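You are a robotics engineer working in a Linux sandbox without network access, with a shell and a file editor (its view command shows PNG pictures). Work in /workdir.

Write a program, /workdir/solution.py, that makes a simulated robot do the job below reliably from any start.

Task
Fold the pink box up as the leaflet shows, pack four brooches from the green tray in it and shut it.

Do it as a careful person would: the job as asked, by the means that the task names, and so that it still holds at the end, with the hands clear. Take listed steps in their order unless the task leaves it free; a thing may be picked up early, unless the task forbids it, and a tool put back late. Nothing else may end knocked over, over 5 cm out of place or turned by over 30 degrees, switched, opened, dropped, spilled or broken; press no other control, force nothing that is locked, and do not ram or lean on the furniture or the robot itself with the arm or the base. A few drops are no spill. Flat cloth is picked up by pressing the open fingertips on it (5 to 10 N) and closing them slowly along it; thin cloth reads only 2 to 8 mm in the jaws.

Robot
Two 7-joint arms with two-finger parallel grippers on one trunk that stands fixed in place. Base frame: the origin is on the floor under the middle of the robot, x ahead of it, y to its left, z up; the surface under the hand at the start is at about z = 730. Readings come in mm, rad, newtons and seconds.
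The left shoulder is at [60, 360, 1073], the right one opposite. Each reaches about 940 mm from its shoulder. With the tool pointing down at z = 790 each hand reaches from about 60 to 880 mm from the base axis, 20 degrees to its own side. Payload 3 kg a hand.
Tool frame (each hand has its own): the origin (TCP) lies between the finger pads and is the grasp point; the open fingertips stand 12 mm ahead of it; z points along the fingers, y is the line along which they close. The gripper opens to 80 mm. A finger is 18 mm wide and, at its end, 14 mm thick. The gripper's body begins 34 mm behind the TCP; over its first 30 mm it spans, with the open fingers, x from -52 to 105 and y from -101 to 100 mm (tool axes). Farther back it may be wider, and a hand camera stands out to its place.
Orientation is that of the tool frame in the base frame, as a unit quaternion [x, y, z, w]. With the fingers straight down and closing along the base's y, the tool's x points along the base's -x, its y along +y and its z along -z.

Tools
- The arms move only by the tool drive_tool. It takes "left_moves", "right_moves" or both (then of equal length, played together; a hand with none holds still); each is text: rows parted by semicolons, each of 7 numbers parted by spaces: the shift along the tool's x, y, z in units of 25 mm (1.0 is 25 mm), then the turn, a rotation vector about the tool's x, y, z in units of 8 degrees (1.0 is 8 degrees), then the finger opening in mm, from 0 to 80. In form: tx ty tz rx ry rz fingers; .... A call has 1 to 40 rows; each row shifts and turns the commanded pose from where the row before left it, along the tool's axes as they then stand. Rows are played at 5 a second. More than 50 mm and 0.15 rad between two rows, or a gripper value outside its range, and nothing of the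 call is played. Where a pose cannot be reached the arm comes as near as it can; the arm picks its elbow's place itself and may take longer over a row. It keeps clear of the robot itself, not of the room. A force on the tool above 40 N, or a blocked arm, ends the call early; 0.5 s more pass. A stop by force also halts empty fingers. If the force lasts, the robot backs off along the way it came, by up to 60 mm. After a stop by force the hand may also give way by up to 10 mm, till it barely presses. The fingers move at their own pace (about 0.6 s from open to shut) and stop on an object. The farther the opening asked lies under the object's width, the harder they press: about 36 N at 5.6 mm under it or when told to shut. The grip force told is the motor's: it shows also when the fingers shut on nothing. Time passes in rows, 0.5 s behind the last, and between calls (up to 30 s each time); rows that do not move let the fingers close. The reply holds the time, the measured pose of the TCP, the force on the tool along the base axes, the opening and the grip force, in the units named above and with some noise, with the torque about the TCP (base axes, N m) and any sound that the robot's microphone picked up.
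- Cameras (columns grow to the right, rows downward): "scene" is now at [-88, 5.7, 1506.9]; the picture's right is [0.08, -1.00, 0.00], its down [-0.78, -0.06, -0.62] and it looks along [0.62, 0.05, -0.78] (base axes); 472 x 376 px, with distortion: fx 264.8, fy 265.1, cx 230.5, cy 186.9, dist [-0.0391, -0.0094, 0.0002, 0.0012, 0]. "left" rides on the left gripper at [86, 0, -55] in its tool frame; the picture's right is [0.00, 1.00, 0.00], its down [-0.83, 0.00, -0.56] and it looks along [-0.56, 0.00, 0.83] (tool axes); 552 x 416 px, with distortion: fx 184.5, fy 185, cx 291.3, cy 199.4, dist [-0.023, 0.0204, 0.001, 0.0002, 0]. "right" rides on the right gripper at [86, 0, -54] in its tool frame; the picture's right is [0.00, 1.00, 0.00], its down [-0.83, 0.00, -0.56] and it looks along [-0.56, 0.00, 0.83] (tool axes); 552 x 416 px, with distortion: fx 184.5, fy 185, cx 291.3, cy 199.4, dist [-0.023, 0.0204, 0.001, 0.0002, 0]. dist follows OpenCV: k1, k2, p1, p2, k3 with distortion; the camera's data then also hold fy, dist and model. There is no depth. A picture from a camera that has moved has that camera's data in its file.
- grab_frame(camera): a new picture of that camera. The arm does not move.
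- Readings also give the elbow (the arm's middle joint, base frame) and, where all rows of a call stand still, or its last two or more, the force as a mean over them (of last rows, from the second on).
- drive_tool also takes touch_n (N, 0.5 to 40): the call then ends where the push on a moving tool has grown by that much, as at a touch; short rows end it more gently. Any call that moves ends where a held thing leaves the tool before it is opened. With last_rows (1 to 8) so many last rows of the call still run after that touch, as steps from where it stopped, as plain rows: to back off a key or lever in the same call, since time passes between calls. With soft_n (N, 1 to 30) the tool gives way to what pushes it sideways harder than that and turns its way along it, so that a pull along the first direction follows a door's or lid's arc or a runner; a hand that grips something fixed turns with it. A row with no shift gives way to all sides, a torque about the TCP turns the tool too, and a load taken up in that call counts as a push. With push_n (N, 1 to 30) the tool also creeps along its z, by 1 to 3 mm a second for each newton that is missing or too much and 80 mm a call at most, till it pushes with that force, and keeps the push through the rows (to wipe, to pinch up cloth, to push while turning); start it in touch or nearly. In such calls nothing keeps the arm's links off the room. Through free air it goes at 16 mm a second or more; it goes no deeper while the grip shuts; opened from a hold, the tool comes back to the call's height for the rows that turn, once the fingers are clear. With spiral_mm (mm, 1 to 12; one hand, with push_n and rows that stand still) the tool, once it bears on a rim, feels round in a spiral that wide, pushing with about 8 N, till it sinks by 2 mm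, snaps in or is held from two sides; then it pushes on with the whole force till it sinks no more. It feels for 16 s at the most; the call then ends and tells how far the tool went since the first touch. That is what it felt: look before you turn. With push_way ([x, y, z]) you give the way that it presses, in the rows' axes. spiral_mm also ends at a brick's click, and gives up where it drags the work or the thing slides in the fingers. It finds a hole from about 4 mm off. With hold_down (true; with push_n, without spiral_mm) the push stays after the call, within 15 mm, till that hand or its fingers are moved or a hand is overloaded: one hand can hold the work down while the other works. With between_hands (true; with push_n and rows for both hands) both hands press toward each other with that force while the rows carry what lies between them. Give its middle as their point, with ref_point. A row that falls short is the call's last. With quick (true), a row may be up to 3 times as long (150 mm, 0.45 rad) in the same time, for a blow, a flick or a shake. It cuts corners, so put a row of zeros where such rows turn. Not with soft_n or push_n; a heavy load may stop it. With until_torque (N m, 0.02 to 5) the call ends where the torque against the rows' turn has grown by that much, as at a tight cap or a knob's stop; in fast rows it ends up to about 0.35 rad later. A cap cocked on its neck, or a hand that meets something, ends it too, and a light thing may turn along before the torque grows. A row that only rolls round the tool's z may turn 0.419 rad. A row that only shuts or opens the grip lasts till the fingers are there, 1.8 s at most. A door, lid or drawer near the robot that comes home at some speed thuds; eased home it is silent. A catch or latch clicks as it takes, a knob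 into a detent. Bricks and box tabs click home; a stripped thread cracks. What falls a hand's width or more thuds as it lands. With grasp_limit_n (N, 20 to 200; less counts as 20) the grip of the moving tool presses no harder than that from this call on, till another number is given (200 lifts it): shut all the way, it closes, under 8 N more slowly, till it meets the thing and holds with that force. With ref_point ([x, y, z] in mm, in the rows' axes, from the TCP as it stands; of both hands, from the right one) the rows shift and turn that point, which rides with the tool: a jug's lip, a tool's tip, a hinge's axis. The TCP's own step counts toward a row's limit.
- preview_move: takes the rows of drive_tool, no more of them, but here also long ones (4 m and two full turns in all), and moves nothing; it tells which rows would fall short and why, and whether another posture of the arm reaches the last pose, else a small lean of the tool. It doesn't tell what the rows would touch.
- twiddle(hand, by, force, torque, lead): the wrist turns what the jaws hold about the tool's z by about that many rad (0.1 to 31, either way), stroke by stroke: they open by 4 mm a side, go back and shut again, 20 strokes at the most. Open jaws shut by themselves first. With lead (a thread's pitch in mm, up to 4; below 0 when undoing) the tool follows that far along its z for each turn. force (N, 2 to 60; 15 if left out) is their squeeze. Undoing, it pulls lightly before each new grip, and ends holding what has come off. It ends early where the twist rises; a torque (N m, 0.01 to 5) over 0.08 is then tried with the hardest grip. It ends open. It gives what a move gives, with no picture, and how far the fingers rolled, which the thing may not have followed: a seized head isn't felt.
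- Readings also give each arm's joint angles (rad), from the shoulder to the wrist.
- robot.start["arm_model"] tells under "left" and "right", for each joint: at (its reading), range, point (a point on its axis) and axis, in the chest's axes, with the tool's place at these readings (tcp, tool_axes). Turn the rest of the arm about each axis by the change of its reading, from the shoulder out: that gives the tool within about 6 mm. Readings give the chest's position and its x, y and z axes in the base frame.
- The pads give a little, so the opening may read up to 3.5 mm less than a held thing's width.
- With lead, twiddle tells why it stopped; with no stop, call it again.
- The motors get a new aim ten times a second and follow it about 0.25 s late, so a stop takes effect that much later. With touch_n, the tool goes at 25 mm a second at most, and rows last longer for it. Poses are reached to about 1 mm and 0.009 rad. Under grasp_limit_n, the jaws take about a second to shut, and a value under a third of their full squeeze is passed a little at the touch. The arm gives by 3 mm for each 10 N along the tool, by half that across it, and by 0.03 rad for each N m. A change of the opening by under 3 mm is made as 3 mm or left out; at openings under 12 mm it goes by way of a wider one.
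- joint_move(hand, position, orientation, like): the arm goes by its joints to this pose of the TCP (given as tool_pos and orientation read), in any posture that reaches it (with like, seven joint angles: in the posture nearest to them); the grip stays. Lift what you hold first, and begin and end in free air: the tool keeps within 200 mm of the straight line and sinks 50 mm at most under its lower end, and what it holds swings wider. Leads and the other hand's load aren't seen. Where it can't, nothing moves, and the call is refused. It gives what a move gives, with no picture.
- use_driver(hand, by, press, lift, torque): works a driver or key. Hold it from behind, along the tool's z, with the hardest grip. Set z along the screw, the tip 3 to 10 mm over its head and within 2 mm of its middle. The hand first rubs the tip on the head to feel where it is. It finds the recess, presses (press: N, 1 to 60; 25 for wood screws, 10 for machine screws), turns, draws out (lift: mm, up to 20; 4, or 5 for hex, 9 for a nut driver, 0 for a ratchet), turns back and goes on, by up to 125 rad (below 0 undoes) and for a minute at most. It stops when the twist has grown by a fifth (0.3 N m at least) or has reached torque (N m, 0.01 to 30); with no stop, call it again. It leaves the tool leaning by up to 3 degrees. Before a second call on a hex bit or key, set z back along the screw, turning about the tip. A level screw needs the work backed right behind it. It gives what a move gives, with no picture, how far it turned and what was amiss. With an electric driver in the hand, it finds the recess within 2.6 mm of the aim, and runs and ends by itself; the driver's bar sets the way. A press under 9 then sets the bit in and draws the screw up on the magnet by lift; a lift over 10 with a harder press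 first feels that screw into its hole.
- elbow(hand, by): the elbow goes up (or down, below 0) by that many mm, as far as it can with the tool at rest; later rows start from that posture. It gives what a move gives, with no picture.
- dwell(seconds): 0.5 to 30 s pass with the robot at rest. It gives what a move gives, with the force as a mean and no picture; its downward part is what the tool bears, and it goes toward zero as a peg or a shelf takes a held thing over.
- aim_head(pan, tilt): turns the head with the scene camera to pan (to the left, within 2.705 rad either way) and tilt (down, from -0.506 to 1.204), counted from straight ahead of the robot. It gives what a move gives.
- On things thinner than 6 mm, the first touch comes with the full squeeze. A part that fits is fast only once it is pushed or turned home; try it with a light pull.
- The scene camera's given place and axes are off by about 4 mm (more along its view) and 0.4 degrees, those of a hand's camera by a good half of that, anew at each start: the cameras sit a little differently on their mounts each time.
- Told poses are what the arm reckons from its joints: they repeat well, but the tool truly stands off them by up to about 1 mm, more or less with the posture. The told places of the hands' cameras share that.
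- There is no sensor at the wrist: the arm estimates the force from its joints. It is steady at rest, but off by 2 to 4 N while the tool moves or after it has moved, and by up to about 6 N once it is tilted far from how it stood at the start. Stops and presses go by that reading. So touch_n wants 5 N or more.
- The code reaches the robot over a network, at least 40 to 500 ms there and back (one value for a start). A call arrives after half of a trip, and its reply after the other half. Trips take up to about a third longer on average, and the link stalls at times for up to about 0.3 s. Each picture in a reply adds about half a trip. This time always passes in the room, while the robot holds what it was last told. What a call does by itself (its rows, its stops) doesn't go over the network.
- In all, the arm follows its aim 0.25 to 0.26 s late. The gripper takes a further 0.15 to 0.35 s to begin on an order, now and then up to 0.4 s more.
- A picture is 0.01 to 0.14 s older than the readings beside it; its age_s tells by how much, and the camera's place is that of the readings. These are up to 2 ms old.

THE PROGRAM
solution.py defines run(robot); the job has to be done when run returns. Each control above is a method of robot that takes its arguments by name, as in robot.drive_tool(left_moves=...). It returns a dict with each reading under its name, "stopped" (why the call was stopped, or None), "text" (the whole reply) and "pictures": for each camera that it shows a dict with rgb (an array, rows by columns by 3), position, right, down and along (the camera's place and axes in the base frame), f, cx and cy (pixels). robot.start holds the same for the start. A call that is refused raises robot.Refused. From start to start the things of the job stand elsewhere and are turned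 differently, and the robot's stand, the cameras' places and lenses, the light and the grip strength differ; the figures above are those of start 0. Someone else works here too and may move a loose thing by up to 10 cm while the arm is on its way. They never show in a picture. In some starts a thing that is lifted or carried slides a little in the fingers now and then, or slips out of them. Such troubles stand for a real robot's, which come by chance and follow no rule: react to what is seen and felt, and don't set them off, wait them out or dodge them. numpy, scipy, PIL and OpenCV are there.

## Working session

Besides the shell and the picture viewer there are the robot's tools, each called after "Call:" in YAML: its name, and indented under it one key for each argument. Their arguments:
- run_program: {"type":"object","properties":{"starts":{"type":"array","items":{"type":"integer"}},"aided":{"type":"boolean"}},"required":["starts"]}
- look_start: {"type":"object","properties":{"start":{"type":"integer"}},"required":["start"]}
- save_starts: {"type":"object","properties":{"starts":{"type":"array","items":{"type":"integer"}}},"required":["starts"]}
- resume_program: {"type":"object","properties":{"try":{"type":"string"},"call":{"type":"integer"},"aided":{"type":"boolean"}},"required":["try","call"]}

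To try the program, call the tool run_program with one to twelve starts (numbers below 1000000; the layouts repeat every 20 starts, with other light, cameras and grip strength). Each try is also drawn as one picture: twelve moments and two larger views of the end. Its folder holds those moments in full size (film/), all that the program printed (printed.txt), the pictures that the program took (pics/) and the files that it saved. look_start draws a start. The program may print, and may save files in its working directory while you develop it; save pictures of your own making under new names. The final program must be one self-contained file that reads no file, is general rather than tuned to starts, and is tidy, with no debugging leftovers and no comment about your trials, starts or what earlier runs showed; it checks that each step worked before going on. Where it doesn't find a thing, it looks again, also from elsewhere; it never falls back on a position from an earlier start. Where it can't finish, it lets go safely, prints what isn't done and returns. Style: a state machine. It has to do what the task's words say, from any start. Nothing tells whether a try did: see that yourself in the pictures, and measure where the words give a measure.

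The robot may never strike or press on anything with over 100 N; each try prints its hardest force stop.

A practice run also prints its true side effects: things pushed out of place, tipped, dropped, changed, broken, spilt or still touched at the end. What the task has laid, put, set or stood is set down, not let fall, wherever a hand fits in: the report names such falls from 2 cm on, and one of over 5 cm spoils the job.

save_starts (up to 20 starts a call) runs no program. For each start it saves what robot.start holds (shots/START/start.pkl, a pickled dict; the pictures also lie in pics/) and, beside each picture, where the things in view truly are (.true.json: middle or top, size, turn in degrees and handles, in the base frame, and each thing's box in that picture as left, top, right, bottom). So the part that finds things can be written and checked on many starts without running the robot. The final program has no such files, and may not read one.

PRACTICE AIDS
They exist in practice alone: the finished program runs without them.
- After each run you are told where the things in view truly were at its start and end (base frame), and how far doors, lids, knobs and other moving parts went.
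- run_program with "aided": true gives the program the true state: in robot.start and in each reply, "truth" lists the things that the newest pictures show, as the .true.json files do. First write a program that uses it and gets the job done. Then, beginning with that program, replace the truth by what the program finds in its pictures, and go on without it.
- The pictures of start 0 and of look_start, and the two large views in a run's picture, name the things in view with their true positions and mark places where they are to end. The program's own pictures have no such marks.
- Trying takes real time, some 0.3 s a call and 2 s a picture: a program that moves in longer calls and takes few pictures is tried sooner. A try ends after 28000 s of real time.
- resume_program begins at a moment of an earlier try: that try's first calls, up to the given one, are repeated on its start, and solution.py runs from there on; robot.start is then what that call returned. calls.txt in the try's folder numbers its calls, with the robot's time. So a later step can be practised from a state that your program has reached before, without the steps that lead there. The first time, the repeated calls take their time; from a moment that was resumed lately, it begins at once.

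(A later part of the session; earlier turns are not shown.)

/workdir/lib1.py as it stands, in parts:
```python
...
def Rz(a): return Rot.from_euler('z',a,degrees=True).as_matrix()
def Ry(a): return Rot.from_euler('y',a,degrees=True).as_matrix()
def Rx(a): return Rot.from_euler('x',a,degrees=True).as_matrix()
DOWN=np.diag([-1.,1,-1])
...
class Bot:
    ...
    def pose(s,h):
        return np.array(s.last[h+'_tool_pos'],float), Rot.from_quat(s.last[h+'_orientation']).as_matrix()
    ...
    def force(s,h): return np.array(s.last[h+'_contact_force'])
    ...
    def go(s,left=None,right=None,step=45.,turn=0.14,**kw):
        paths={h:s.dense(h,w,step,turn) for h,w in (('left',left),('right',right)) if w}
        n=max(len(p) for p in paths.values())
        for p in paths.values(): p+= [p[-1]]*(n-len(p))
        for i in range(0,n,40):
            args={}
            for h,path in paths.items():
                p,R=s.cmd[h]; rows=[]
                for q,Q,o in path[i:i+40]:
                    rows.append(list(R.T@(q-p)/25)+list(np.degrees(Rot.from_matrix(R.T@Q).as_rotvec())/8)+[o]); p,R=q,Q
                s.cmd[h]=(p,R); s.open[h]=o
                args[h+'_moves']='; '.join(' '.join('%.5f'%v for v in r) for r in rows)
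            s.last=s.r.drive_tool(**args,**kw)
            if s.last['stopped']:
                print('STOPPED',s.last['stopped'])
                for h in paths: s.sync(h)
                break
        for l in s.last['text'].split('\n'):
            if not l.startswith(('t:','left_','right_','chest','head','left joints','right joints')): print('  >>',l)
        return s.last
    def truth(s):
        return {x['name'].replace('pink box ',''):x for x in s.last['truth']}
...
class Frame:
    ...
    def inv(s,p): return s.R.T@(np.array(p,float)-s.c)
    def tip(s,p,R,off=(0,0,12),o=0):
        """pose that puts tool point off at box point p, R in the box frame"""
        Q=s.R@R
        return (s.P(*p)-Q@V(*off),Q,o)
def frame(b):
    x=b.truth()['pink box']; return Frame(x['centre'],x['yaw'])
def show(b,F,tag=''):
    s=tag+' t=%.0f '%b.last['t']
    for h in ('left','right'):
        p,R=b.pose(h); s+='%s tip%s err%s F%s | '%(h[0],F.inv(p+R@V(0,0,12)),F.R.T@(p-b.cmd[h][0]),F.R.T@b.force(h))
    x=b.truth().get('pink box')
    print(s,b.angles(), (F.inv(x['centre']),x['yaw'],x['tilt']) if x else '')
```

Call:
run_program:
  starts: [9]
  aided: true

```text
start 9: the program ran to its end; ended at 24 s after 19 calls; force stops 0; side effects: brooch box is still touched; picture: runs/004_start9/film.png
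truly, at the start (base frame, mm): pink box middle [585.0, 206.0, 731.0], turned -2.0 degrees; brooch middle [542.0, -150.0, 746.0], turned 40.0 degrees; pink box inside top [585.0, 208.0, 733.0], turned -2.0 degrees; brooch middle [532.0, -256.0, 746.0], turned 160.0 degrees; brooch middle [484.0, -198.0, 746.0], turned 80.0 degrees; brooch middle [590.0, -208.0, 746.0], turned 120.0 degrees; green tray middle [537.0, -203.0, 735.0], turned -140.0 degrees; box leaflet middle [815.0, 190.0, 863.0], turned -89.0 degrees; pink box front wall middle [582.0, 110.0, 731.0], turned to -0.0 degrees (shut 90.0, open 0.0); pink box right side middle [691.0, 203.0, 731.0], turned to -0.0 degrees (shut 90.0, open 0.0); pink box right front ear middle [688.0, 106.0, 731.0], turned to -0.0 degrees (shut 90.0, open 0.0); pink box wall top middle [582.0, 82.0, 731.0], turned to -0.0 degrees (shut 90.0, open 0.0); pink box inner wall middle [581.0, 55.0, 731.0], turned to 0.0 degrees (shut 90.0, open 0.0); pink box back wall middle [588.0, 302.0, 731.0], turned to -0.0 degrees (shut 90.0, open 0.0); pink box left side middle [479.0, 209.0, 731.0], turned to -0.0 degrees (shut 90.0, open 0.0); pink box right back ear middle [694.0, 299.0, 731.0], turned to 0.0 degrees (shut 90.0, open 0.0)
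truly, at the end (base frame, mm): pink box middle [585.0, 206.0, 731.0], turned -2.0 degrees; brooch middle [542.0, -150.0, 746.0], turned 40.0 degrees; pink box inside top [585.0, 208.0, 733.0], turned -2.0 degrees; brooch middle [532.0, -256.0, 746.0], turned 160.0 degrees; brooch middle [484.0, -198.0, 746.0], turned 80.0 degrees; brooch middle [590.0, -208.0, 746.0], turned 120.0 degrees; pink box back wall middle [588.0, 302.0, 731.0], turned to 0.0 degrees (shut 90.0, open 0.0); pink box right side middle [691.0, 203.0, 731.0], turned to 0.0 degrees (shut 90.0, open 0.0); pink box left side middle [479.0, 209.0, 731.0], turned to 0.0 degrees (shut 90.0, open 0.0); pink box right back ear middle [694.0, 299.0, 731.0], turned to 0.0 degrees (shut 90.0, open 0.0); pink box left back ear middle [482.0, 305.0, 731.0], turned to 0.0 degrees (shut 90.0, open 0.0); pink box left front ear middle [477.0, 112.0, 732.0], turned to -0.0 degrees (shut 90.0, open 0.0); pink box front wall middle [583.0, 110.0, 732.0], turned to -0.0 degrees (shut 90.0, open 0.0); pink box lid middle [590.0, 393.0, 731.0], turned to -0.0 degrees (shut 90.0, open 0.0); pink box wall top middle [582.0, 82.0, 732.0], turned to -0.0 degrees (shut 90.0, open 0.0); pink box right lid wing middle [686.0, 394.0, 731.0], turned to -0.0 degrees (shut 90.0, open 0.0)
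truly, parts that move: pink box front wall turns from 90 (shut) to 0 (open) degrees: -0 at the start, -0 to -0 on the way, -0 at the end; pink box right side turns from 90 (shut) to 0 (open) degrees: -0 at the start, -0 to -0 on the way, 0 at the end; pink box right front ear turns from 90 (shut) to 0 (open) degrees: -0 at the start, -0 to -0 on the way, -0 at the end; pink box wall top turns from 90 (shut) to 0 (open) degrees: -0 at the start, -0 to -0 on the way, -0 at the end; pink box inner wall turns from 90 (shut) to 0 (open) degrees: 0 at the start, 0 to 0 on the way, 0 at the end; pink box back wall turns from 90 (shut) to 0 (open) degrees: -0 at the start, -0 to -0 on the way, 0 at the end; pink box left side turns from 90 (shut) to 0 (open) degrees: -0 at the start, -0 to -0 on the way, 0 at the end; pink box right back ear turns from 90 (shut) to 0 (open) degrees: 0 at the start, 0 to 0 on the way, 0 at the end
 bw=0 rs=0 ls=0 rbe=0 lbe=0 fw=0 lid=0 wt=0 rlw=0 llw=0 (array([0., 0., 1.]), -2.0, 0)
z0 t=9 l tip[-0.1 41.5  6.2] err[-0.1  0.2  3.3] F[-2.7  0.1  8.1] | r tip[-150.7 -150.   200. ] err[-0.7  0.  -0. ] F[-0.6 -1.   0.9] |  bw=0 rs=0 ls=0 rbe=0 lbe=0 fw=0 lid=0 wt=0 rlw=0 llw=0 (array([0., 0., 1.]), -2.0, 0)
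z-1 t=10 l tip[-0.3 41.7  5.7] err[-0.3  0.4  3.8] F[-3.6  0.2 10.5] | r tip[-150.7 -150.   200. ] err[-0.7  0.  -0. ] F[-0.7 -1.2  0.8] |  bw=0 rs=0 ls=0 rbe=0 lbe=0 fw=0 lid=0 wt=0 rlw=0 llw=0 (array([0., 0., 1.]), -2.0, 0)
same t=12 l tip[-0.3 41.7  5.7] err[-0.3  0.4  3.8] F[-3.6  0.1 10.5] | r tip[-150.7 -150.   200. ] err[-0.7  0.  -0. ] F[-0.6 -1.1  1. ] |  bw=0 rs=0 ls=0 rbe=0 lbe=0 fw=0 lid=0 wt=0 rlw=0 llw=0 (array([0., 0., 1.]), -2.0, 0)
same t=13 l tip[-0.3 41.7  5.7] err[-0.3  0.4  3.8] F[-3.5  0.1 10.5] | r tip[-150.7 -150.   200. ] err[-0.7  0.  -0. ] F[-0.6 -1.2  0.9] |  bw=0 rs=0 ls=0 rbe=0 lbe=0 fw=0 lid=0 wt=0 rlw=0 llw=0 (array([0., 0., 1.]), -2.0, 0)
  >> right hand out of reach, approached as far as the arm can: row 4 (row 4: the arm would meet the other arm; short by 34.0 mm and 0.07 rad)
 t=15 l tip[-0.2 41.7  5.6] err[-0.2  0.4  3.7] F[-4.   0.2 11. ] | r tip[-150.8  -82.6  125.2] err[  3.5 -23.1 119. ] F[-0.1 -0.2  1.2] |  bw=0 rs=0 ls=0 rbe=0 lbe=0 fw=0 lid=0 lfe=0 wt=0 rlw=0 (array([0., 0., 1.]), -2.0, 0)
z6 t=17 l tip[-0.1 41.7  5.6] err[-0.1  0.4  3.7] F[-3.  -0.3 10.7] | r tip[-150.4  -82.7  121.3] err[  3.9 -23.2 119.1] F[ 0.6 -0.8  1.4] |  bw=0 rs=0 ls=0 rbe=0 lbe=0 lfe=0 fw=0 lid=0 wt=0 rlw=0 (array([0., 0., 1.]), -2.0, 0)
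z5 t=18 l tip[-0.1 41.7  5.6] err[-0.1  0.4  3.7] F[-3.4  0.1 10.7] | r tip[-150.5  -82.8  121.2] err[  3.8 -23.3 120. ] F[ 0.6 -0.7  1.5] |  bw=0 rs=0 ls=0 rbe=0 lbe=0 lfe=0 fw=0 lid=0 wt=0 rlw=0 (array([0., 0., 1.]), -2.0, 0)
z4 t=20 l tip[-0.  41.7  5.6] err[-0.   0.4  3.7] F[-3.4  0.5 11.1] | r tip[-150.7  -82.8  120.2] err[  3.6 -23.3 120. ] F[ 1.2 -0.6  1.4] |  bw=0 rs=0 ls=0 rbe=0 lbe=0 lfe=0 fw=0 lid=0 wt=0 rlw=0 (array([0., 0., 1.]), -2.0, 0)
z3 t=22 l tip[-0.  41.7  5.6] err[-0.   0.4  3.7] F[-3.2  0.1 10.7] | r tip[-150.6  -83.1  120. ] err[  3.8 -23.6 120.8] F[ 1.1 -0.6  1.3] |  bw=0 rs=0 ls=0 rbe=0 lbe=0 lfe=0 fw=0 lid=0 wt=0 rlw=0 (array([0., 0., 1.]), -2.0, 0)
z2 t=22 l tip[-0.  41.7  5.6] err[-0.   0.4  3.7] F[-3.1  0.2 10.6] | r tip[-150.6  -83.1  120. ] err[  3.8 -23.6 121.8] F[ 1.1 -0.5  1.3] |  bw=0 rs=0 ls=0 rbe=0 lbe=0 lfe=0 fw=0 lid=0 wt=0 rlw=0 (array([0., 0., 1.]), -2.0, 0)
```

```bash
cd /workdir; cat >> lib1.py <<'EOF'
def rowtext(p,R,wps):
    rows=[]
    for q,Q,o in wps:
        rows.append(list(R.T@(q-p)/25)+list(np.degrees(Rot.from_matrix(R.T@Q).as_rotvec())/8)+[o]); p,R=q,Q
    return '; '.join(' '.join('%.5f'%v for v in r) for r in rows)
def preview(b,h,wps):
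    r=b.r.preview_move(**{h+'_moves':rowtext(*b.cmd[h],wps)})
    return r['text']
EOF
cp lib1.py solution.py; cat >> solution.py <<'EOF'
def run(robot):
    b=Bot(robot); F=frame(b)
    for tl in (15,24):
        RL=Rx(-tl)@DOWN
        b.go(left=[F.tip((0,55,200),RL),F.tip((0,55,12),RL,(0,14,12))],right=[F.tip((0,-250,200),DOWN)]); show(b,F)
        for yaw,t in ((90,10),(90,25),(-90,25),(-90,35),(0,24)):
            RR=Rx(t)@Rz(yaw)@DOWN
            for sg in (1,-1):
                w=[F.tip((sg*145,-250,100),RR),F.tip((sg*145,-250,40),RR)]+[F.tip((sg*145,-60,10),RR)]+[F.tip((sg*u,-60,z),RR) for u,z in ((120,30),(95,40),(80,40),(65,35),(50,25),(45,12))]
                print(tl,yaw,t,sg,preview(b,'right',w)[:300])
EOF
```

```text
(no output)
```

Call:
run_program:
  starts: [17]
  aided: true

```text
start 17: the program ran to its end; ended at 6 s after 22 calls; force stops 0; side effects: none; picture: runs/005_start17/film.png
truly, at the start (base frame, mm): pink box middle [526.0, 114.0, 731.0], turned -5.0 degrees; brooch middle [626.0, -287.0, 746.0], turned 38.0 degrees; pink box inside top [526.0, 115.0, 733.0], turned -5.0 degrees; brooch middle [676.0, -232.0, 746.0], turned -42.0 degrees; brooch middle [570.0, -237.0, 746.0], turned 78.0 degrees; brooch middle [620.0, -181.0, 746.0], turned -2.0 degrees; green tray middle [623.0, -234.0, 735.0], turned 138.0 degrees; pink box right side middle [631.0, 104.0, 731.0], turned to -0.0 degrees (shut 90.0, open 0.0); box leaflet middle [878.0, 152.0, 863.0], turned -95.0 degrees; pink box right back ear middle [640.0, 199.0, 731.0], turned to 0.0 degrees (shut 90.0, open 0.0); pink box right front ear middle [622.0, 7.0, 731.0], turned to -0.0 degrees (shut 90.0, open 0.0); pink box back wall middle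 [534.0, 210.0, 731.0], turned to -0.0 degrees (shut 90.0, open 0.0); pink box right lid wing middle [638.0, 294.0, 731.0], turned to 0.0 degrees (shut 90.0, open 0.0); pink box front wall middle [517.0, 18.0, 731.0], turned to -0.0 degrees (shut 90.0, open 0.0); pink box wall top middle [514.0, -10.0, 731.0], turned to -0.0 degrees (shut 90.0, open 0.0); pink box lid middle [543.0, 300.0, 731.0], turned to 0.0 degrees (shut 90.0, open 0.0)
truly, at the end (base frame, mm): pink box middle [526.0, 114.0, 731.0], turned -5.0 degrees; brooch middle [626.0, -287.0, 746.0], turned 38.0 degrees; pink box inside top [526.0, 115.0, 733.0], turned -5.0 degrees; brooch middle [676.0, -232.0, 746.0], turned -42.0 degrees; brooch middle [570.0, -237.0, 746.0], turned 78.0 degrees; brooch middle [620.0, -181.0, 746.0], turned -2.0 degrees; pink box back wall middle [534.0, 210.0, 731.0], turned to -0.0 degrees (shut 90.0, open 0.0); pink box right side middle [631.0, 104.0, 731.0], turned to -0.0 degrees (shut 90.0, open 0.0); pink box right back ear middle [640.0, 199.0, 731.0], turned to 0.0 degrees (shut 90.0, open 0.0); pink box left side middle [420.0, 123.0, 731.0], turned to -0.0 degrees (shut 90.0, open 0.0); pink box left back ear middle [429.0, 219.0, 731.0], turned to 0.0 degrees (shut 90.0, open 0.0); pink box lid middle [543.0, 300.0, 731.0], turned to 0.0 degrees (shut 90.0, open 0.0); pink box front wall middle [517.0, 18.0, 731.0], turned to -0.0 degrees (shut 90.0, open 0.0); pink box wall top middle [514.0, -10.0, 731.0], turned to -0.0 degrees (shut 90.0, open 0.0); pink box right lid wing middle [638.0, 294.0, 731.0], turned to 0.0 degrees (shut 90.0, open 0.0); pink box left lid wing middle [448.0, 312.0, 731.0], turned to 0.0 degrees (shut 90.0, open 0.0)
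truly, parts that move: pink box right side turns from 90 (shut) to 0 (open) degrees: -0 at the start, -0 to -0 on the way, -0 at the end; pink box right back ear turns from 90 (shut) to 0 (open) degrees: 0 at the start, 0 to 0 on the way, 0 at the end; pink box right front ear turns from 90 (shut) to 0 (open) degrees: -0 at the start, -0 to -0 on the way, -0 at the end; pink box back wall turns from 90 (shut) to 0 (open) degrees: -0 at the start, -0 to -0 on the way, -0 at the end; pink box right lid wing turns from 90 (shut) to 0 (open) degrees: 0 at the start, 0 to 0 on the way, 0 at the end; pink box front wall turns from 90 (shut) to 0 (open) degrees: -0 at the start, -0 to -0 on the way, -0 at the end; pink box wall top turns from 90 (shut) to 0 (open) degrees: -0 at the start, -0 to -0 on the way, -0 at the end; pink box lid turns from 90 (shut) to 0 (open) degrees: 0 at the start, 0 to 0 on the way, 0 at the end
 t=2 l tip[-0.3 40.7 15.9] err[-0.3 -0.8  0.3] F[0.5 0.1 1.4] | r tip[   0.  -250.3  200. ] err[ 0.  -0.4  0. ] F[ 2.1 -0.4  0.6] |  bw=0 ls=0 rs=0 lbe=0 rbe=0 fw=0 lid=0 wt=0 llw=0 rlw=0 (array([0., 0., 1.]), -5.0, 0)
15 90 10 1 every row is in reach
15 90 10 -1 right hand would fall short: row 7, 8 (row 7: the arm would meet the other arm; short by 8.0 mm and 0.0 rad; another posture of the arm reaches the last pose)
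15 90 25 1 every row is in reach
15 90 25 -1 every row is in reach
15 -90 25 1 every row is in reach
15 -90 25 -1 every row is in reach
15 -90 35 1 every row is in reach
15 -90 35 -1 every row is in reach
15 0 24 1 every row is in reach
15 0 24 -1 every row is in reach
 t=6 l tip[ 1.  41.6 18.8] err[ 1.  -0.6  1.1] F[-0.5  1.1  0.3] | r tip[  -0.1 -250.2  200. ] err[-0.1 -0.3  0. ] F[1.2 0.2 0.1] |  bw=0 rs=0 rbe=0 ls=0 lbe=0 lid=0 fw=0 wt=0 rlw=0 llw=0 (array([0., 0., 1.]), -5.0, 0)
24 90 10 1 every row is in reach
24 90 10 -1 every row is in reach
24 90 25 1 every row is in reach
24 90 25 -1 every row is in reach
24 -90 25 1 every row is in reach
24 -90 25 -1 every row is in reach
24 -90 35 1 every row is in reach
24 -90 35 -1 every row is in reach
24 0 24 1 every row is in reach
24 0 24 -1 every row is in reach
```

```bash
cd /workdir; cat $(ls -d runs/* | tail -1)/printed.txt | cut -c1-230
```

```text
 t=2 l tip[-0.3 40.7 15.9] err[-0.3 -0.8  0.3] F[0.5 0.1 1.4] | r tip[   0.  -250.3  200. ] err[ 0.  -0.4  0. ] F[ 2.1 -0.4  0.6] |  bw=0 ls=0 rs=0 lbe=0 rbe=0 fw=0 lid=0 wt=0 llw=0 rlw=0 (array([0., 0., 1.]), -5.0, 0)
15 90 10 1 every row is in reach
15 90 10 -1 right hand would fall short: row 7, 8 (row 7: the arm would meet the other arm; short by 8.0 mm and 0.0 rad; another posture of the arm reaches the last pose)
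15 90 25 1 every row is in reach
15 90 25 -1 every row is in reach
15 -90 25 1 every row is in reach
15 -90 25 -1 every row is in reach
15 -90 35 1 every row is in reach
15 -90 35 -1 every row is in reach
15 0 24 1 every row is in reach
15 0 24 -1 every row is in reach
 t=6 l tip[ 1.  41.6 18.8] err[ 1.  -0.6  1.1] F[-0.5  1.1  0.3] | r tip[  -0.1 -250.2  200. ] err[-0.1 -0.3  0. ] F[1.2 0.2 0.1] |  bw=0 rs=0 rbe=0 ls=0 lbe=0 lid=0 fw=0 wt=0 rlw=0 llw=0 (array([0., 0., 1.]), -5.0, 0)
24 90 10 1 every row is in reach
24 90 10 -1 every row is in reach
24 90 25 1 every row is in reach
24 90 25 -1 every row is in reach
24 -90 25 1 every row is in reach
24 -90 25 -1 every row is in reach
24 -90 35 1 every row is in reach
24 -90 35 -1 every row is in reach
24 0 24 1 every row is in reach
24 0 24 -1 every row is in reach
```

```bash
cd /workdir; cp lib1.py solution.py; cat >> solution.py <<'EOF'
def run(robot):
    b=Bot(robot); F=frame(b)
    RL=Rx(-20)@DOWN
    RR=Rx(25)@Rz(-90)@DOWN   # tool y -> +u
    off=(-8,-14,11)
    b.go(left=[F.tip((0,50,200),RL),F.tip((0,50,12),RL,(0,14,12))],right=[F.tip((140,-200,200),RR),F.tip((140,-50,100),RR,off),F.tip((140,-50,10),RR,off)]); show(b,F)
    b.go(left=[F.tip((0,50,-2),RL,(0,14,12))],step=3); show(b,F)
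    for z in (3,2,1,0,-1):
        b.go(right=[F.tip((140,-50,z),RR,off)]); show(b,F,'z%d'%z)
    for u in (133,132,131,130,129,128):
        b.go(right=[F.tip((u,-50,0.5),RR,off)]); show(b,F,'u%d'%u)
    for a in (5,10,20,30,40,50):
        r=128-81.5; t=np.radians(a)
        b.go(right=[F.tip((81.5+r*np.cos(t),-50,0.5+r*np.sin(t)),RR,off)],step=2); show(b,F,'a%d'%a)
    robot.grab_frame(camera='left');robot.grab_frame(camera='right')
EOF
cat > w/p.sh <<'EOF'
#!/bin/bash
cat $(ls -d /workdir/runs/* | tail -${2:-1} | head -1)/printed.txt | cut -c1-${1:-250}
EOF
chmod +x w/p.sh
```

```text
(no output)
```

Call:
run_program:
  starts: [17]
  aided: true

```text
start 17: the program ran to its end; ended at 23 s after 21 calls; force stops 0; side effects: brooch box is still touched; picture: runs/006_start17/film.png
truly, at the start (base frame, mm): pink box middle [526.0, 114.0, 731.0], turned -5.0 degrees; brooch middle [626.0, -287.0, 746.0], turned 38.0 degrees; pink box inside top [526.0, 115.0, 733.0], turned -5.0 degrees; brooch middle [676.0, -232.0, 746.0], turned -42.0 degrees; brooch middle [570.0, -237.0, 746.0], turned 78.0 degrees; brooch middle [620.0, -181.0, 746.0], turned -2.0 degrees; green tray middle [623.0, -234.0, 735.0], turned 138.0 degrees; pink box right side middle [631.0, 104.0, 731.0], turned to -0.0 degrees (shut 90.0, open 0.0); box leaflet middle [878.0, 152.0, 863.0], turned -95.0 degrees; pink box right back ear middle [640.0, 199.0, 731.0], turned to 0.0 degrees (shut 90.0, open 0.0); pink box right front ear middle [622.0, 7.0, 731.0], turned to -0.0 degrees (shut 90.0, open 0.0); pink box back wall middle [534.0, 210.0, 731.0], turned to -0.0 degrees (shut 90.0, open 0.0); pink box right lid wing middle [638.0, 294.0, 731.0],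 turned to 0.0 degrees (shut 90.0, open 0.0); pink box front wall middle [517.0, 18.0, 731.0], turned to -0.0 degrees (shut 90.0, open 0.0); pink box wall top middle [514.0, -10.0, 731.0], turned to -0.0 degrees (shut 90.0, open 0.0); pink box lid middle [543.0, 300.0, 731.0], turned to 0.0 degrees (shut 90.0, open 0.0)
truly, at the end (base frame, mm): pink box middle [525.0, 114.0, 731.0], turned -6.0 degrees; brooch middle [626.0, -287.0, 746.0], turned 38.0 degrees; pink box inside top [525.0, 115.0, 733.0], turned -6.0 degrees; brooch middle [676.0, -232.0, 746.0], turned -42.0 degrees; brooch middle [570.0, -237.0, 746.0], turned 78.0 degrees; brooch middle [620.0, -181.0, 746.0], turned -2.0 degrees; pink box back wall middle [535.0, 209.0, 731.0], turned to 0.1 degrees (shut 90.0, open 0.0); pink box right side middle [630.0, 102.0, 734.0], turned to 5.3 degrees (shut 90.0, open 0.0); pink box right front ear middle [619.0, 5.0, 734.0], turned to -0.0 degrees (shut 90.0, open 0.0); pink box left side middle [419.0, 125.0, 732.0], turned to 0.0 degrees (shut 90.0, open 0.0); pink box right back ear middle [640.0, 197.0, 734.0], turned to 0.9 degrees (shut 90.0, open 0.0); pink box left back ear middle [430.0, 221.0, 732.0], turned to 1.4 degrees (shut 90.0, open 0.0); pink box front wall middle [514.0, 18.0, 732.0], turned to -0.0 degrees (shut 90.0, open 0.0); pink box lid middle [545.0, 300.0, 732.0], turned to -0.1 degrees (shut 90.0, open 0.0); pink box wall top middle [511.0, -10.0, 732.0], turned to -0.0 degrees (shut 90.0, open 0.0); pink box inner wall middle [508.0, -37.0, 732.0], turned to -0.0 degrees (shut 90.0, open 0.0)
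truly, parts that move: pink box right side turns from 90 (shut) to 0 (open) degrees: -0 at the start, -0 to 18.5 on the way, 5.3 at the end; pink box right back ear turns from 90 (shut) to 0 (open) degrees: 0 at the start, 0 to 0.9 on the way, 0.9 at the end; pink box right front ear turns from 90 (shut) to 0 (open) degrees: -0 at the start, -0 to -0 on the way, -0 at the end; pink box back wall turns from 90 (shut) to 0 (open) degrees: -0 at the start, -0 to 1.9 on the way, 0.1 at the end; pink box right lid wing turns from 90 (shut) to 0 (open) degrees: 0 at the start, 0 to 0 on the way, 0 at the end; pink box front wall turns from 90 (shut) to 0 (open) degrees: -0 at the start, -0 to -0 on the way, -0 at the end; pink box wall top turns from 90 (shut) to 0 (open) degrees: -0 at the start, -0 to -0 on the way, -0 at the end; pink box lid turns from 90 (shut) to 0 (open) degrees: 0 at the start, -0.1 to 0 on the way, -0.1 at the end
, 0., 1.]), -5.0, 0)
u132 t=12 l tip[ 1.  36.5  7. ] err[ 1.  -0.4  4.2] F[-3.5  0.9 10.8] | r tip[146.8 -43.5   4.1] err[ 0.8 -1.2  1.1] F[ 2.3 -0.8  2.1] |  bw=0 rs=0 rfe=0 ls=0 rbe=0 lbe=0 fw=0 lid=0 wt=0 lfe=0 (array([0., 0., 1.]), -5.0, 0)
u131 t=12 l tip[ 1.  36.5  7. ] err[ 1.  -0.4  4.2] F[-3.4  1.  10.7] | r tip[146.2 -43.4   3.9] err[ 1.2 -1.   0.9] F[ 2.2 -1.   2.4] |  bw=0 rs=0 rfe=0 ls=0 rbe=0 lbe=0 fw=0 lid=0 wt=0 lfe=0 (array([0., 0., 1.]), -5.0, 0)
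u130 t=13 l tip[ 1.1 36.5  7. ] err[ 1.1 -0.4  4.2] F[-3.3  0.6 10.6] | r tip[144.9 -43.5   3.8] err[ 0.9 -1.2  0.8] F[2.9 0.1 2.5] |  bw=0 rs=0 rfe=0 ls=0 rbe=0 lbe=0 fw=0 lid=0 wt=0 lfe=0 (array([0., 0., 1.]), -5.0, 0)
u129 t=14 l tip[ 1.1 36.5  7. ] err[ 1.1 -0.4  4.2] F[-3.2  1.  10.8] | r tip[143.9 -43.3   3.8] err[ 0.9 -0.9  0.8] F[ 2.8 -0.4  1.9] |  bw=0 rs=0 rfe=0 ls=0 rbe=0 lbe=0 fw=0 lid=0 wt=0 lfe=0 (array([0., 0., 1.]), -5.0, 0)
u128 t=15 l tip[ 1.1 36.5  7. ] err[ 1.1 -0.4  4.2] F[-3.2  0.8 10.7] | r tip[143.  -43.5   3.9] err[ 1.  -1.1  0.9] F[ 3.8 -0.1  1.2] |  bw=0 rs=0 rfe=0 ls=0 rbe=0 lbe=0 fw=0 lid=0 wt=0 lfe=0 (array([0., 0., 1.]), -5.0, 0)
a5 t=16 l tip[ 1.  36.4  7. ] err[ 1.  -0.5  4.2] F[-3.7  1.1 11.2] | r tip[142.5 -43.8   5.5] err[ 0.7 -1.5 -1.5] F[ 4.8 -0.8 -1.9] |  bw=0 rs=2 rfe=0 ls=0 rbe=0 lbe=0 fw=0 lid=0 wt=0 lfe=0 (array([0., 0., 1.]), -5.0, 0)
a10 t=17 l tip[ 1.  36.4  7. ] err[ 1.  -0.5  4.2] F[-3.7  0.8 11.1] | r tip[141.8 -44.    9.5] err[ 0.5 -1.6 -1.5] F[ 3.7 -1.5 -3. ] |  bw=0 rs=6 rfe=0 ls=0 rbe=0 lbe=0 fw=0 lid=0 wt=0 lfe=0 (array([0., 0., 1.]), -5.0, 0)
a20 t=19 l tip[ 0.9 36.4  7.2] err[ 0.9 -0.5  4.4] F[-4.3  1.  11.9] | r tip[140.8 -44.4  16.3] err[ 1.5 -2.  -2.6] F[ 4.1 -2.1 -3.3] |  bw=0 rs=12 rfe=0 ls=0 rbe=0 lbe=0 fw=0 lid=0 wt=0 lfe=0 (array([-1. , -0.1,  2. ]), -6.0, 1)
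a30 t=20 l tip[ 0.4 36.3  7.5] err[ 0.4 -0.6  4.7] F[-5.5  1.2 12.6] | r tip[137.5 -44.8  23.7] err[ 1.7 -2.4 -2.5] F[ 5.5 -3.  -3.1] |  bw=1 rs=18 rfe=0 ls=0 rbe=0 lbe=1 fw=0 lid=0 wt=0 lfe=0 (array([-1. , -0.1,  4. ]), -6.0, 2)
a40 t=22 l tip[ 0.5 36.3  7. ] err[ 0.5 -0.6  4.2] F[-4.2  1.1 10.4] | r tip[130.8 -42.7  32.2] err[-0.4 -0.4 -0.6] F[ 0.4 -1.5 -0.6] |  bw=0 rs=5 rfe=0 ls=0 rbe=0 lbe=1 fw=0 lid=0 wt=0 lfe=0 (array([-2. , -0.2,  1. ]), -6.0, 0)
a50 t=23 l tip[ 0.7 36.3  7. ] err[ 0.7 -0.5  4.2] F[-4.3  1.1 10.4] | r tip[125.5 -42.3  38.2] err[ 0.1  0.1 -0.4] F[ 0.5 -0.8  0.1] |  bw=0 rs=5 rfe=0 ls=0 rbe=0 lbe=1 fw=0 lid=0 wt=0 iw=0 (array([-1. , -0.1,  1. ]), -6.0, 0)
```

```bash
cd /workdir; w/p.sh | head -12
```

```text
 t=5 l tip[ 0.4 36.7 16.6] err[ 0.4 -0.2 -0.2] F[-0.1 -0.2  0.4] | r tip[153.8 -43.2  11.6] err[-0.2 -0.9 -0.9] F[-0.7 -0.8 -0.6] |  bw=0 rs=0 rfe=0 ls=0 rbe=0 lbe=0 fw=0 lid=0 wt=0 lfe=0 (array([0., 0., 1.]), -5.0, 0)
 t=6 l tip[ 0.9 36.5  7. ] err[ 0.9 -0.4  4.2] F[-3.5  0.7 11.1] | r tip[153.6 -43.3  12. ] err[-0.4 -1.  -0.5] F[-0.5 -0.7 -0.4] |  bw=0 rs=0 rfe=0 ls=0 rbe=0 lbe=0 fw=0 lid=0 wt=0 lfe=0 (array([0., 0., 1.]), -5.0, 0)
z3 t=7 l tip[ 0.9 36.5  7. ] err[ 0.9 -0.4  4.2] F[-3.6  1.  10.9] | r tip[154.3 -42.8   4.7] err[ 0.3 -0.5 -0.8] F[-0.4 -0.   0.4] |  bw=0 rs=0 rfe=0 ls=0 rbe=0 lbe=0 fw=0 lid=0 wt=0 lfe=0 (array([0., 0., 1.]), -5.0, 0)
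z2 t=8 l tip[ 1.  36.5  7. ] err[ 1.  -0.4  4.2] F[-3.6  1.  10.6] | r tip[153.9 -43.2   4. ] err[-0.1 -0.9 -0.5] F[-0.8 -0.2  0.3] |  bw=0 rs=0 rfe=0 ls=0 rbe=0 lbe=0 fw=0 lid=0 wt=0 lfe=0 (array([0., 0., 1.]), -5.0, 0)
z1 t=9 l tip[ 1.  36.5  7. ] err[ 1.  -0.4  4.2] F[-3.3  0.8 10.5] | r tip[153.9 -43.1   3.9] err[-0.1 -0.8  0.4] F[-0.5  0.4  1.7] |  bw=0 rs=0 rfe=0 ls=0 rbe=0 lbe=0 fw=0 lid=0 wt=0 lfe=0 (array([0., 0., 1.]), -5.0, 0)
z0 t=9 l tip[ 1.  36.5  7. ] err[ 1.  -0.4  4.2] F[-3.2  0.7 10.9] | r tip[153.9 -43.1   3.9] err[-0.1 -0.8  1.4] F[-1.1  0.1  4.3] |  bw=0 rs=0 rfe=0 ls=0 rbe=0 lbe=0 fw=0 lid=0 wt=0 lfe=0 (array([0., 0., 1.]), -5.0, 0)
z-1 t=10 l tip[ 1.  36.5  7. ] err[ 1.  -0.4  4.2] F[-3.1  0.8 10.7] | r tip[153.9 -43.1   3.9] err[-0.1 -0.8  2.4] F[-2.  -0.6  6. ] |  bw=0 rs=0 rfe=0 ls=0 rbe=0 lbe=0 fw=0 lid=0 wt=0 lfe=0 (array([0., 0., 1.]), -5.0, 0)
u133 t=11 l tip[ 1.  36.5  7. ] err[ 1.  -0.4  4.2] F[-3.2  0.7 10.8] | r tip[147.6 -43.6   3.8] err[ 0.6 -1.3  0.8] F[ 2.4 -0.1  2.2] |  bw=0 rs=0 rfe=0 ls=0 rbe=0 lbe=0 fw=0 lid=0 wt=0 lfe=0 (array([0., 0., 1.]), -5.0, 0)
u132 t=12 l tip[ 1.  36.5  7. ] err[ 1.  -0.4  4.2] F[-3.5  0.9 10.8] | r tip[146.8 -43.5   4.1] err[ 0.8 -1.2  1.1] F[ 2.3 -0.8  2.1] |  bw=0 rs=0 rfe=0 ls=0 rbe=0 lbe=0 fw=0 lid=0 wt=0 lfe=0 (array([0., 0., 1.]), -5.0, 0)
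u131 t=12 l tip[ 1.  36.5  7. ] err[ 1.  -0.4  4.2] F[-3.4  1.  10.7] | r tip[146.2 -43.4   3.9] err[ 1.2 -1.   0.9] F[ 2.2 -1.   2.4] |  bw=0 rs=0 rfe=0 ls=0 rbe=0 lbe=0 fw=0 lid=0 wt=0 lfe=0 (array([0., 0., 1.]), -5.0, 0)
u130 t=13 l tip[ 1.1 36.5  7. ] err[ 1.1 -0.4  4.2] F[-3.3  0.6 10.6] | r tip[144.9 -43.5   3.8] err[ 0.9 -1.2  0.8] F[2.9 0.1 2.5] |  bw=0 rs=0 rfe=0 ls=0 rbe=0 lbe=0 fw=0 lid=0 wt=0 lfe=0 (array([0., 0., 1.]), -5.0, 0)
u129 t=14 l tip[ 1.1 36.5  7. ] err[ 1.1 -0.4  4.2] F[-3.2  1.  10.8] | r tip[143.9 -43.3   3.8] err[ 0.9 -0.9  0.8] F[ 2.8 -0.4  1.9] |  bw=0 rs=0 rfe=0 ls=0 rbe=0 lbe=0 fw=0 lid=0 wt=0 lfe=0 (array([0., 0., 1.]), -5.0, 0)
```

```bash
cd /workdir; python3 - <<'EOF'
s=open('lib1.py').read()
i=s.index('def show'); j=s.index('def rowtext')
s=s[:i]+'''def show(b,F,tag='',keys=None,hands=('left','right')):
    s=tag+' '
    f=lambda v:'['+' '.join('%.1f'%x for x in v)+']'
    for h in hands:
        p,R=b.pose(h); s+='%s e%s F%s '%(h[0],f(F.R.T@(p-b.cmd[h][0])),f(F.R.T@b.force(h)))
    T=b.truth(); x=T.get('pink box')
    A={(''.join(w[0] for w in k.split()) if ' ' in k else k):y['now'] for k,y in T.items() if 'now' in y}
    print(s,' '.join('%s=%.0f'%(k,a) for k,a in A.items() if (k in keys.split() if keys else abs(a)>0.7)), ('box %.0f %.0f %.0f y%.0f t%.0f'%(*F.inv(x['centre']),x['yaw']-F.yaw,x['tilt'])) if x else '')
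'''+s[j:]
open('lib1.py','w').write(s)
EOF
cp lib1.py solution.py; cat >> solution.py <<'EOF'
def run(robot):
    b=Bot(robot); F=frame(b)
    RL=Rx(-20)@DOWN
    RR=Rx(20)@Rz(-90)@DOWN   # tool y -> +u
    off=(-8,-14,11)
    b.go(left=[F.tip((10,30,200),RL),F.tip((10,30,12),RL,(0,14,12))],right=[F.tip((140,-200,200),RR),F.tip((140,-55,100),RR,off),F.tip((140,-55,10),RR,off)])
    b.go(left=[F.tip((10,30,-5),RL,(0,14,12))],right=[F.tip((134,-55,0.5),RR,off)],step=3); show(b,F)
    b.go(right=[F.tip((127,-55,0.5),RR,off)],step=2); show(b,F)
    def arc(a0,a1,r):
        return [F.tip((81.5+r*np.cos(t),-55,0.5+r*np.sin(t)),RR,off) for t in np.radians(np.linspace(a0,a1,max(2,int(abs(a1-a0)/3))))]
    for a in (10,20,30,40,50):
        b.go(right=arc(a-10,a,45.5)); show(b,F,'a%d'%a)
    b.go(right=[F.tip((108,-55,30),RR,off),F.tip((135,-55,30),RR,off)],step=5); show(b,F,'rel')
    b.go(right=[F.tip((135,-55,12),RR,off),F.tip((120,-55,12),RR,off)],step=5); show(b,F,'in')
    b.go(right=[F.tip((110,-55,22),RR,off),F.tip((100,-55,30),RR,off)],step=5); show(b,F,'in')
    for u in (90,80,70,62,54):
        b.go(right=[F.tip((u,-55,33),RR,off)],step=3); show(b,F,'u%d'%u)
        b.go(right=[F.tip((u+35,-55,33),RR,off)],step=8); show(b,F,'  rel',hands=[])
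    robot.dwell(seconds=20); b.go(right=[F.tip((u+35,-55,33),RR,off)],step=8); show(b,F,'  20s',hands=[])
    robot.grab_frame(camera='left');robot.grab_frame(camera='right')
EOF
```

```text
(no output)
```

Call:
run_program:
  starts: [17]
  aided: true

```text
start 17: the program ran to its end; ended at 62 s after 25 calls; force stops 0; side effects: brooch box is still touched; picture: runs/007_start17/film.png
truly, at the start (base frame, mm): pink box middle [526.0, 114.0, 731.0], turned -5.0 degrees; brooch middle [626.0, -287.0, 746.0], turned 38.0 degrees; pink box inside top [526.0, 115.0, 733.0], turned -5.0 degrees; brooch middle [676.0, -232.0, 746.0], turned -42.0 degrees; brooch middle [570.0, -237.0, 746.0], turned 78.0 degrees; brooch middle [620.0, -181.0, 746.0], turned -2.0 degrees; green tray middle [623.0, -234.0, 735.0], turned 138.0 degrees; pink box right side middle [631.0, 104.0, 731.0], turned to -0.0 degrees (shut 90.0, open 0.0); box leaflet middle [878.0, 152.0, 863.0], turned -95.0 degrees; pink box right back ear middle [640.0, 199.0, 731.0], turned to 0.0 degrees (shut 90.0, open 0.0); pink box right front ear middle [622.0, 7.0, 731.0], turned to -0.0 degrees (shut 90.0, open 0.0); pink box back wall middle [534.0, 210.0, 731.0], turned to -0.0 degrees (shut 90.0, open 0.0); pink box right lid wing middle [638.0, 294.0, 731.0], turned to 0.0 degrees (shut 90.0, open 0.0); pink box front wall middle [517.0, 18.0, 731.0], turned to -0.0 degrees (shut 90.0, open 0.0); pink box wall top middle [514.0, -10.0, 731.0], turned to -0.0 degrees (shut 90.0, open 0.0); pink box lid middle [543.0, 300.0, 731.0], turned to 0.0 degrees (shut 90.0, open 0.0)
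truly, at the end (base frame, mm): pink box middle [526.0, 113.0, 731.0], turned -6.0 degrees; brooch middle [626.0, -287.0, 746.0], turned 38.0 degrees; pink box inside top [526.0, 115.0, 733.0], turned -6.0 degrees; brooch middle [676.0, -232.0, 746.0], turned -42.0 degrees; brooch middle [570.0, -237.0, 746.0], turned 78.0 degrees; brooch middle [620.0, -181.0, 746.0], turned -2.0 degrees; pink box back wall middle [536.0, 209.0, 731.0], turned to 0.1 degrees (shut 90.0, open 0.0); pink box right front ear middle [621.0, 6.0, 739.0], turned to -0.0 degrees (shut 90.0, open 0.0); pink box right side middle [631.0, 103.0, 739.0], turned to 16.7 degrees (shut 90.0, open 0.0); pink box front wall middle [517.0, 18.0, 732.0], turned to -0.0 degrees (shut 90.0, open 0.0); pink box left side middle [421.0, 124.0, 732.0], turned to 0.1 degrees (shut 90.0, open 0.0); pink box right back ear middle [640.0, 198.0, 738.0], turned to 0.0 degrees (shut 90.0, open 0.0); pink box left back ear middle [430.0, 219.0, 732.0], turned to 0.1 degrees (shut 90.0, open 0.0); pink box wall top middle [514.0, -10.0, 732.0], turned to -0.0 degrees (shut 90.0, open 0.0); pink box lid middle [544.0, 300.0, 732.0], turned to -0.1 degrees (shut 90.0, open 0.0); pink box left front ear middle [411.0, 27.0, 732.0], turned to -0.0 degrees (shut 90.0, open 0.0)
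truly, parts that move: pink box right side turns from 90 (shut) to 0 (open) degrees: -0 at the start, -0 to 37 on the way, 16.7 at the end; pink box right back ear turns from 90 (shut) to 0 (open) degrees: 0 at the start, 0 to 0.1 on the way, 0 at the end; pink box right front ear turns from 90 (shut) to 0 (open) degrees: -0 at the start, -0 to -0 on the way, -0 at the end; pink box back wall turns from 90 (shut) to 0 (open) degrees: -0 at the start, -0 to 0.1 on the way, 0.1 at the end; pink box right lid wing turns from 90 (shut) to 0 (open) degrees: 0 at the start, 0 to 0 on the way, 0 at the end; pink box front wall turns from 90 (shut) to 0 (open) degrees: -0 at the start, -0 to -0 on the way, -0 at the end; pink box wall top turns from 90 (shut) to 0 (open) degrees: -0 at the start, -0 to -0 on the way, -0 at the end; pink box lid turns from 90 (shut) to 0 (open) degrees: 0 at the start, -0.1 to 0 on the way, -0.1 at the end
0.5 -0.3 6.4] F[-6.2 2.6 17.4] r e[-0.9 -0.6 1.0] F[-1.6 -0.5 1.6]   box 0 0 1 y0 t0
 l e[0.6 -0.2 6.4] F[-6.3 2.8 17.6] r e[1.7 -0.6 1.0] F[6.0 0.4 0.4]   box 0 0 1 y0 t0
a10 l e[0.6 -0.5 6.4] F[-6.6 2.6 17.1] r e[1.3 -0.9 0.3] F[6.6 0.7 -1.4]  rs=8 box 0 0 1 y0 t0
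a20 l e[0.5 -0.6 6.4] F[-7.0 3.1 18.2] r e[1.6 -1.2 -0.8] F[6.2 0.8 -2.8]  rs=16 box 0 -1 1 y0 t0
a30 l e[0.5 -0.7 6.4] F[-6.9 2.4 17.6] r e[1.6 -1.6 0.4] F[6.5 -1.4 -1.1]  rs=27 box 0 -1 1 y-1 t0
a40 l e[0.5 -0.7 6.4] F[-6.5 2.2 17.5] r e[2.2 -1.6 0.5] F[6.4 -2.5 -0.9]  rs=36 box 0 -1 1 y-1 t0
  >> right hand out of reach, approached as far as the arm can: row 2 (row 2: the arm would meet the other arm; short by 3.0 mm and 0.0 rad)
a50 l e[0.6 -0.6 6.4] F[-6.5 2.2 17.5] r e[7.3 -1.8 -4.4] F[6.7 -2.6 -0.6]  rs=37 box 0 -1 1 y-1 t0
  >> right hand out of reach, approached as far as the arm can: row 2 (row 2: the arm would meet the other arm; short by 3.0 mm and 0.0 rad)
rel l e[0.6 -0.6 6.4] F[-6.4 2.1 17.5] r e[-17.0 -1.8 0.9] F[6.5 -2.7 -0.5]  rs=37 box 0 -1 1 y-1 t0
  >> right hand out of reach, approached as far as the arm can: row 1 (row 1: the arm would meet the other arm; short by 4.0 mm and 0.0 rad)
in l e[0.6 -0.6 6.4] F[-6.5 2.0 17.7] r e[-2.2 -1.8 18.9] F[7.1 -2.8 0.2]  rs=37 box 0 -1 1 y-1 t0
  >> right hand out of reach, approached as far as the arm can: row 1 (row 1: the arm would meet the other arm; short by 5.0 mm and 0.0 rad)
in l e[0.6 -0.6 6.4] F[-6.4 2.1 17.6] r e[17.8 -1.8 0.9] F[7.1 -2.8 0.0]  rs=37 box 0 -1 1 y-1 t0
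u90 l e[0.6 -0.6 6.4] F[-6.5 2.2 17.6] r e[27.7 -1.7 -2.1] F[7.0 -2.8 0.4]  rs=37 box 0 -1 1 y-1 t0
  rel  rs=17 box 0 -1 1 y-1 t0
  >> right hand out of reach, approached as far as the arm can: row 12 (row 12: the arm would meet the other arm; short by 3.0 mm and 0.0 rad)
u80 l e[0.8 -0.6 6.4] F[-5.9 1.9 17.1] r e[40.0 -0.7 -3.1] F[-0.3 -1.5 0.7]  rs=17 box 0 -1 1 y-1 t0
  rel  rs=17 box 0 -1 1 y-1 t0
  >> right hand out of reach, approached as far as the arm can: row 14 (row 14: the arm would meet the other arm; short by 3.0 mm and 0.0 rad)
u70 l e[1.0 -0.6 6.5] F[-5.2 2.1 17.0] r e[48.4 -0.6 -2.7] F[1.1 -0.7 -0.4]  rs=17 box 0 -1 1 y-1 t0
  rel  rs=17 box 0 -1 1 y-1 t0
u62 l e[1.2 -0.5 6.6] F[-4.9 1.9 16.9] r e[53.3 0.1 -2.8] F[-0.1 -0.9 -0.1]  rs=17 box 0 -1 1 y-1 t0
  rel  rs=17 box 0 -1 1 y-1 t0
u54 l e[1.3 -0.5 6.6] F[-4.6 1.9 16.7] r e[61.1 -0.0 -2.9] F[0.7 -0.5 0.0]  rs=17 box 0 -1 1 y-1 t0
  rel  rs=17 box 0 -1 1 y-1 t0
  20s  rs=17 box 0 -1 1 y-1 t0
```

```bash
cd /workdir; python3 - <<'EOF'
s=open('lib1.py').read()
s=s.replace("""            if s.last['stopped']:
""","""            if s.last['stopped'] or 'out of reach' in s.last['text']:
""")
open('lib1.py','w').write(s)
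EOF
cp lib1.py solution.py; cat >> solution.py <<'EOF'
def run(robot):
    b=Bot(robot); F=frame(b)
    RL=Ry(-8)@Rx(-22)@DOWN
    RR=Rx(27)@Rz(-90)@DOWN   # tool y -> +u
    off=(-8,-14,11); H=(-15,55); v=-58
    b.go(left=[F.tip((*H,200),RL),F.tip((*H,12),RL,(0,14,12))],right=[F.tip((140,-200,200),RR),F.tip((140,v,100),RR,off),F.tip((140,v,10),RR,off)])
    b.go(left=[F.tip((*H,-7),RL,(0,14,12))],right=[F.tip((134,v,0.5),RR,off)],step=3)
    b.go(right=[F.tip((127,v,0.5),RR,off)],step=2); show(b,F)
    def arc(a0,a1,r):
        return [F.tip((81.5+r*np.cos(t),v,0.5+r*np.sin(t)),RR,off) for t in np.radians(np.linspace(a0,a1,max(2,int(abs(a1-a0)/3))))]
    for a in (25,50):
        b.go(right=arc(a-25,a,45.5)); show(b,F,'a%d'%a)
    b.go(right=[F.tip((108,v,33),RR,off),F.tip((135,v,33),RR,off)],step=5); show(b,F,'rel',hands=[])
    b.go(right=[F.tip((135,v,12),RR,off),F.tip((120,v,12),RR,off)],step=5); show(b,F,'in',hands=['right'])
    b.go(right=[F.tip((110,v,22),RR,off),F.tip((100,v,30),RR,off)],step=5); show(b,F,'in',hands=['right'])
    for u in (90,80,70,62,54):
        b.go(right=[F.tip((u,v,33),RR,off)],step=3); show(b,F,'u%d'%u,hands=['right'])
        b.go(right=[F.tip((u+35,v,33),RR,off)],step=8); show(b,F,'  rel',hands=[])
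    robot.dwell(seconds=20); b.go(right=[F.tip((u+35,v,33),RR,off)],step=8); show(b,F,'  20s',hands=[])
    robot.grab_frame(camera='left');robot.grab_frame(camera='right')
EOF
```

```text
(no output)
```

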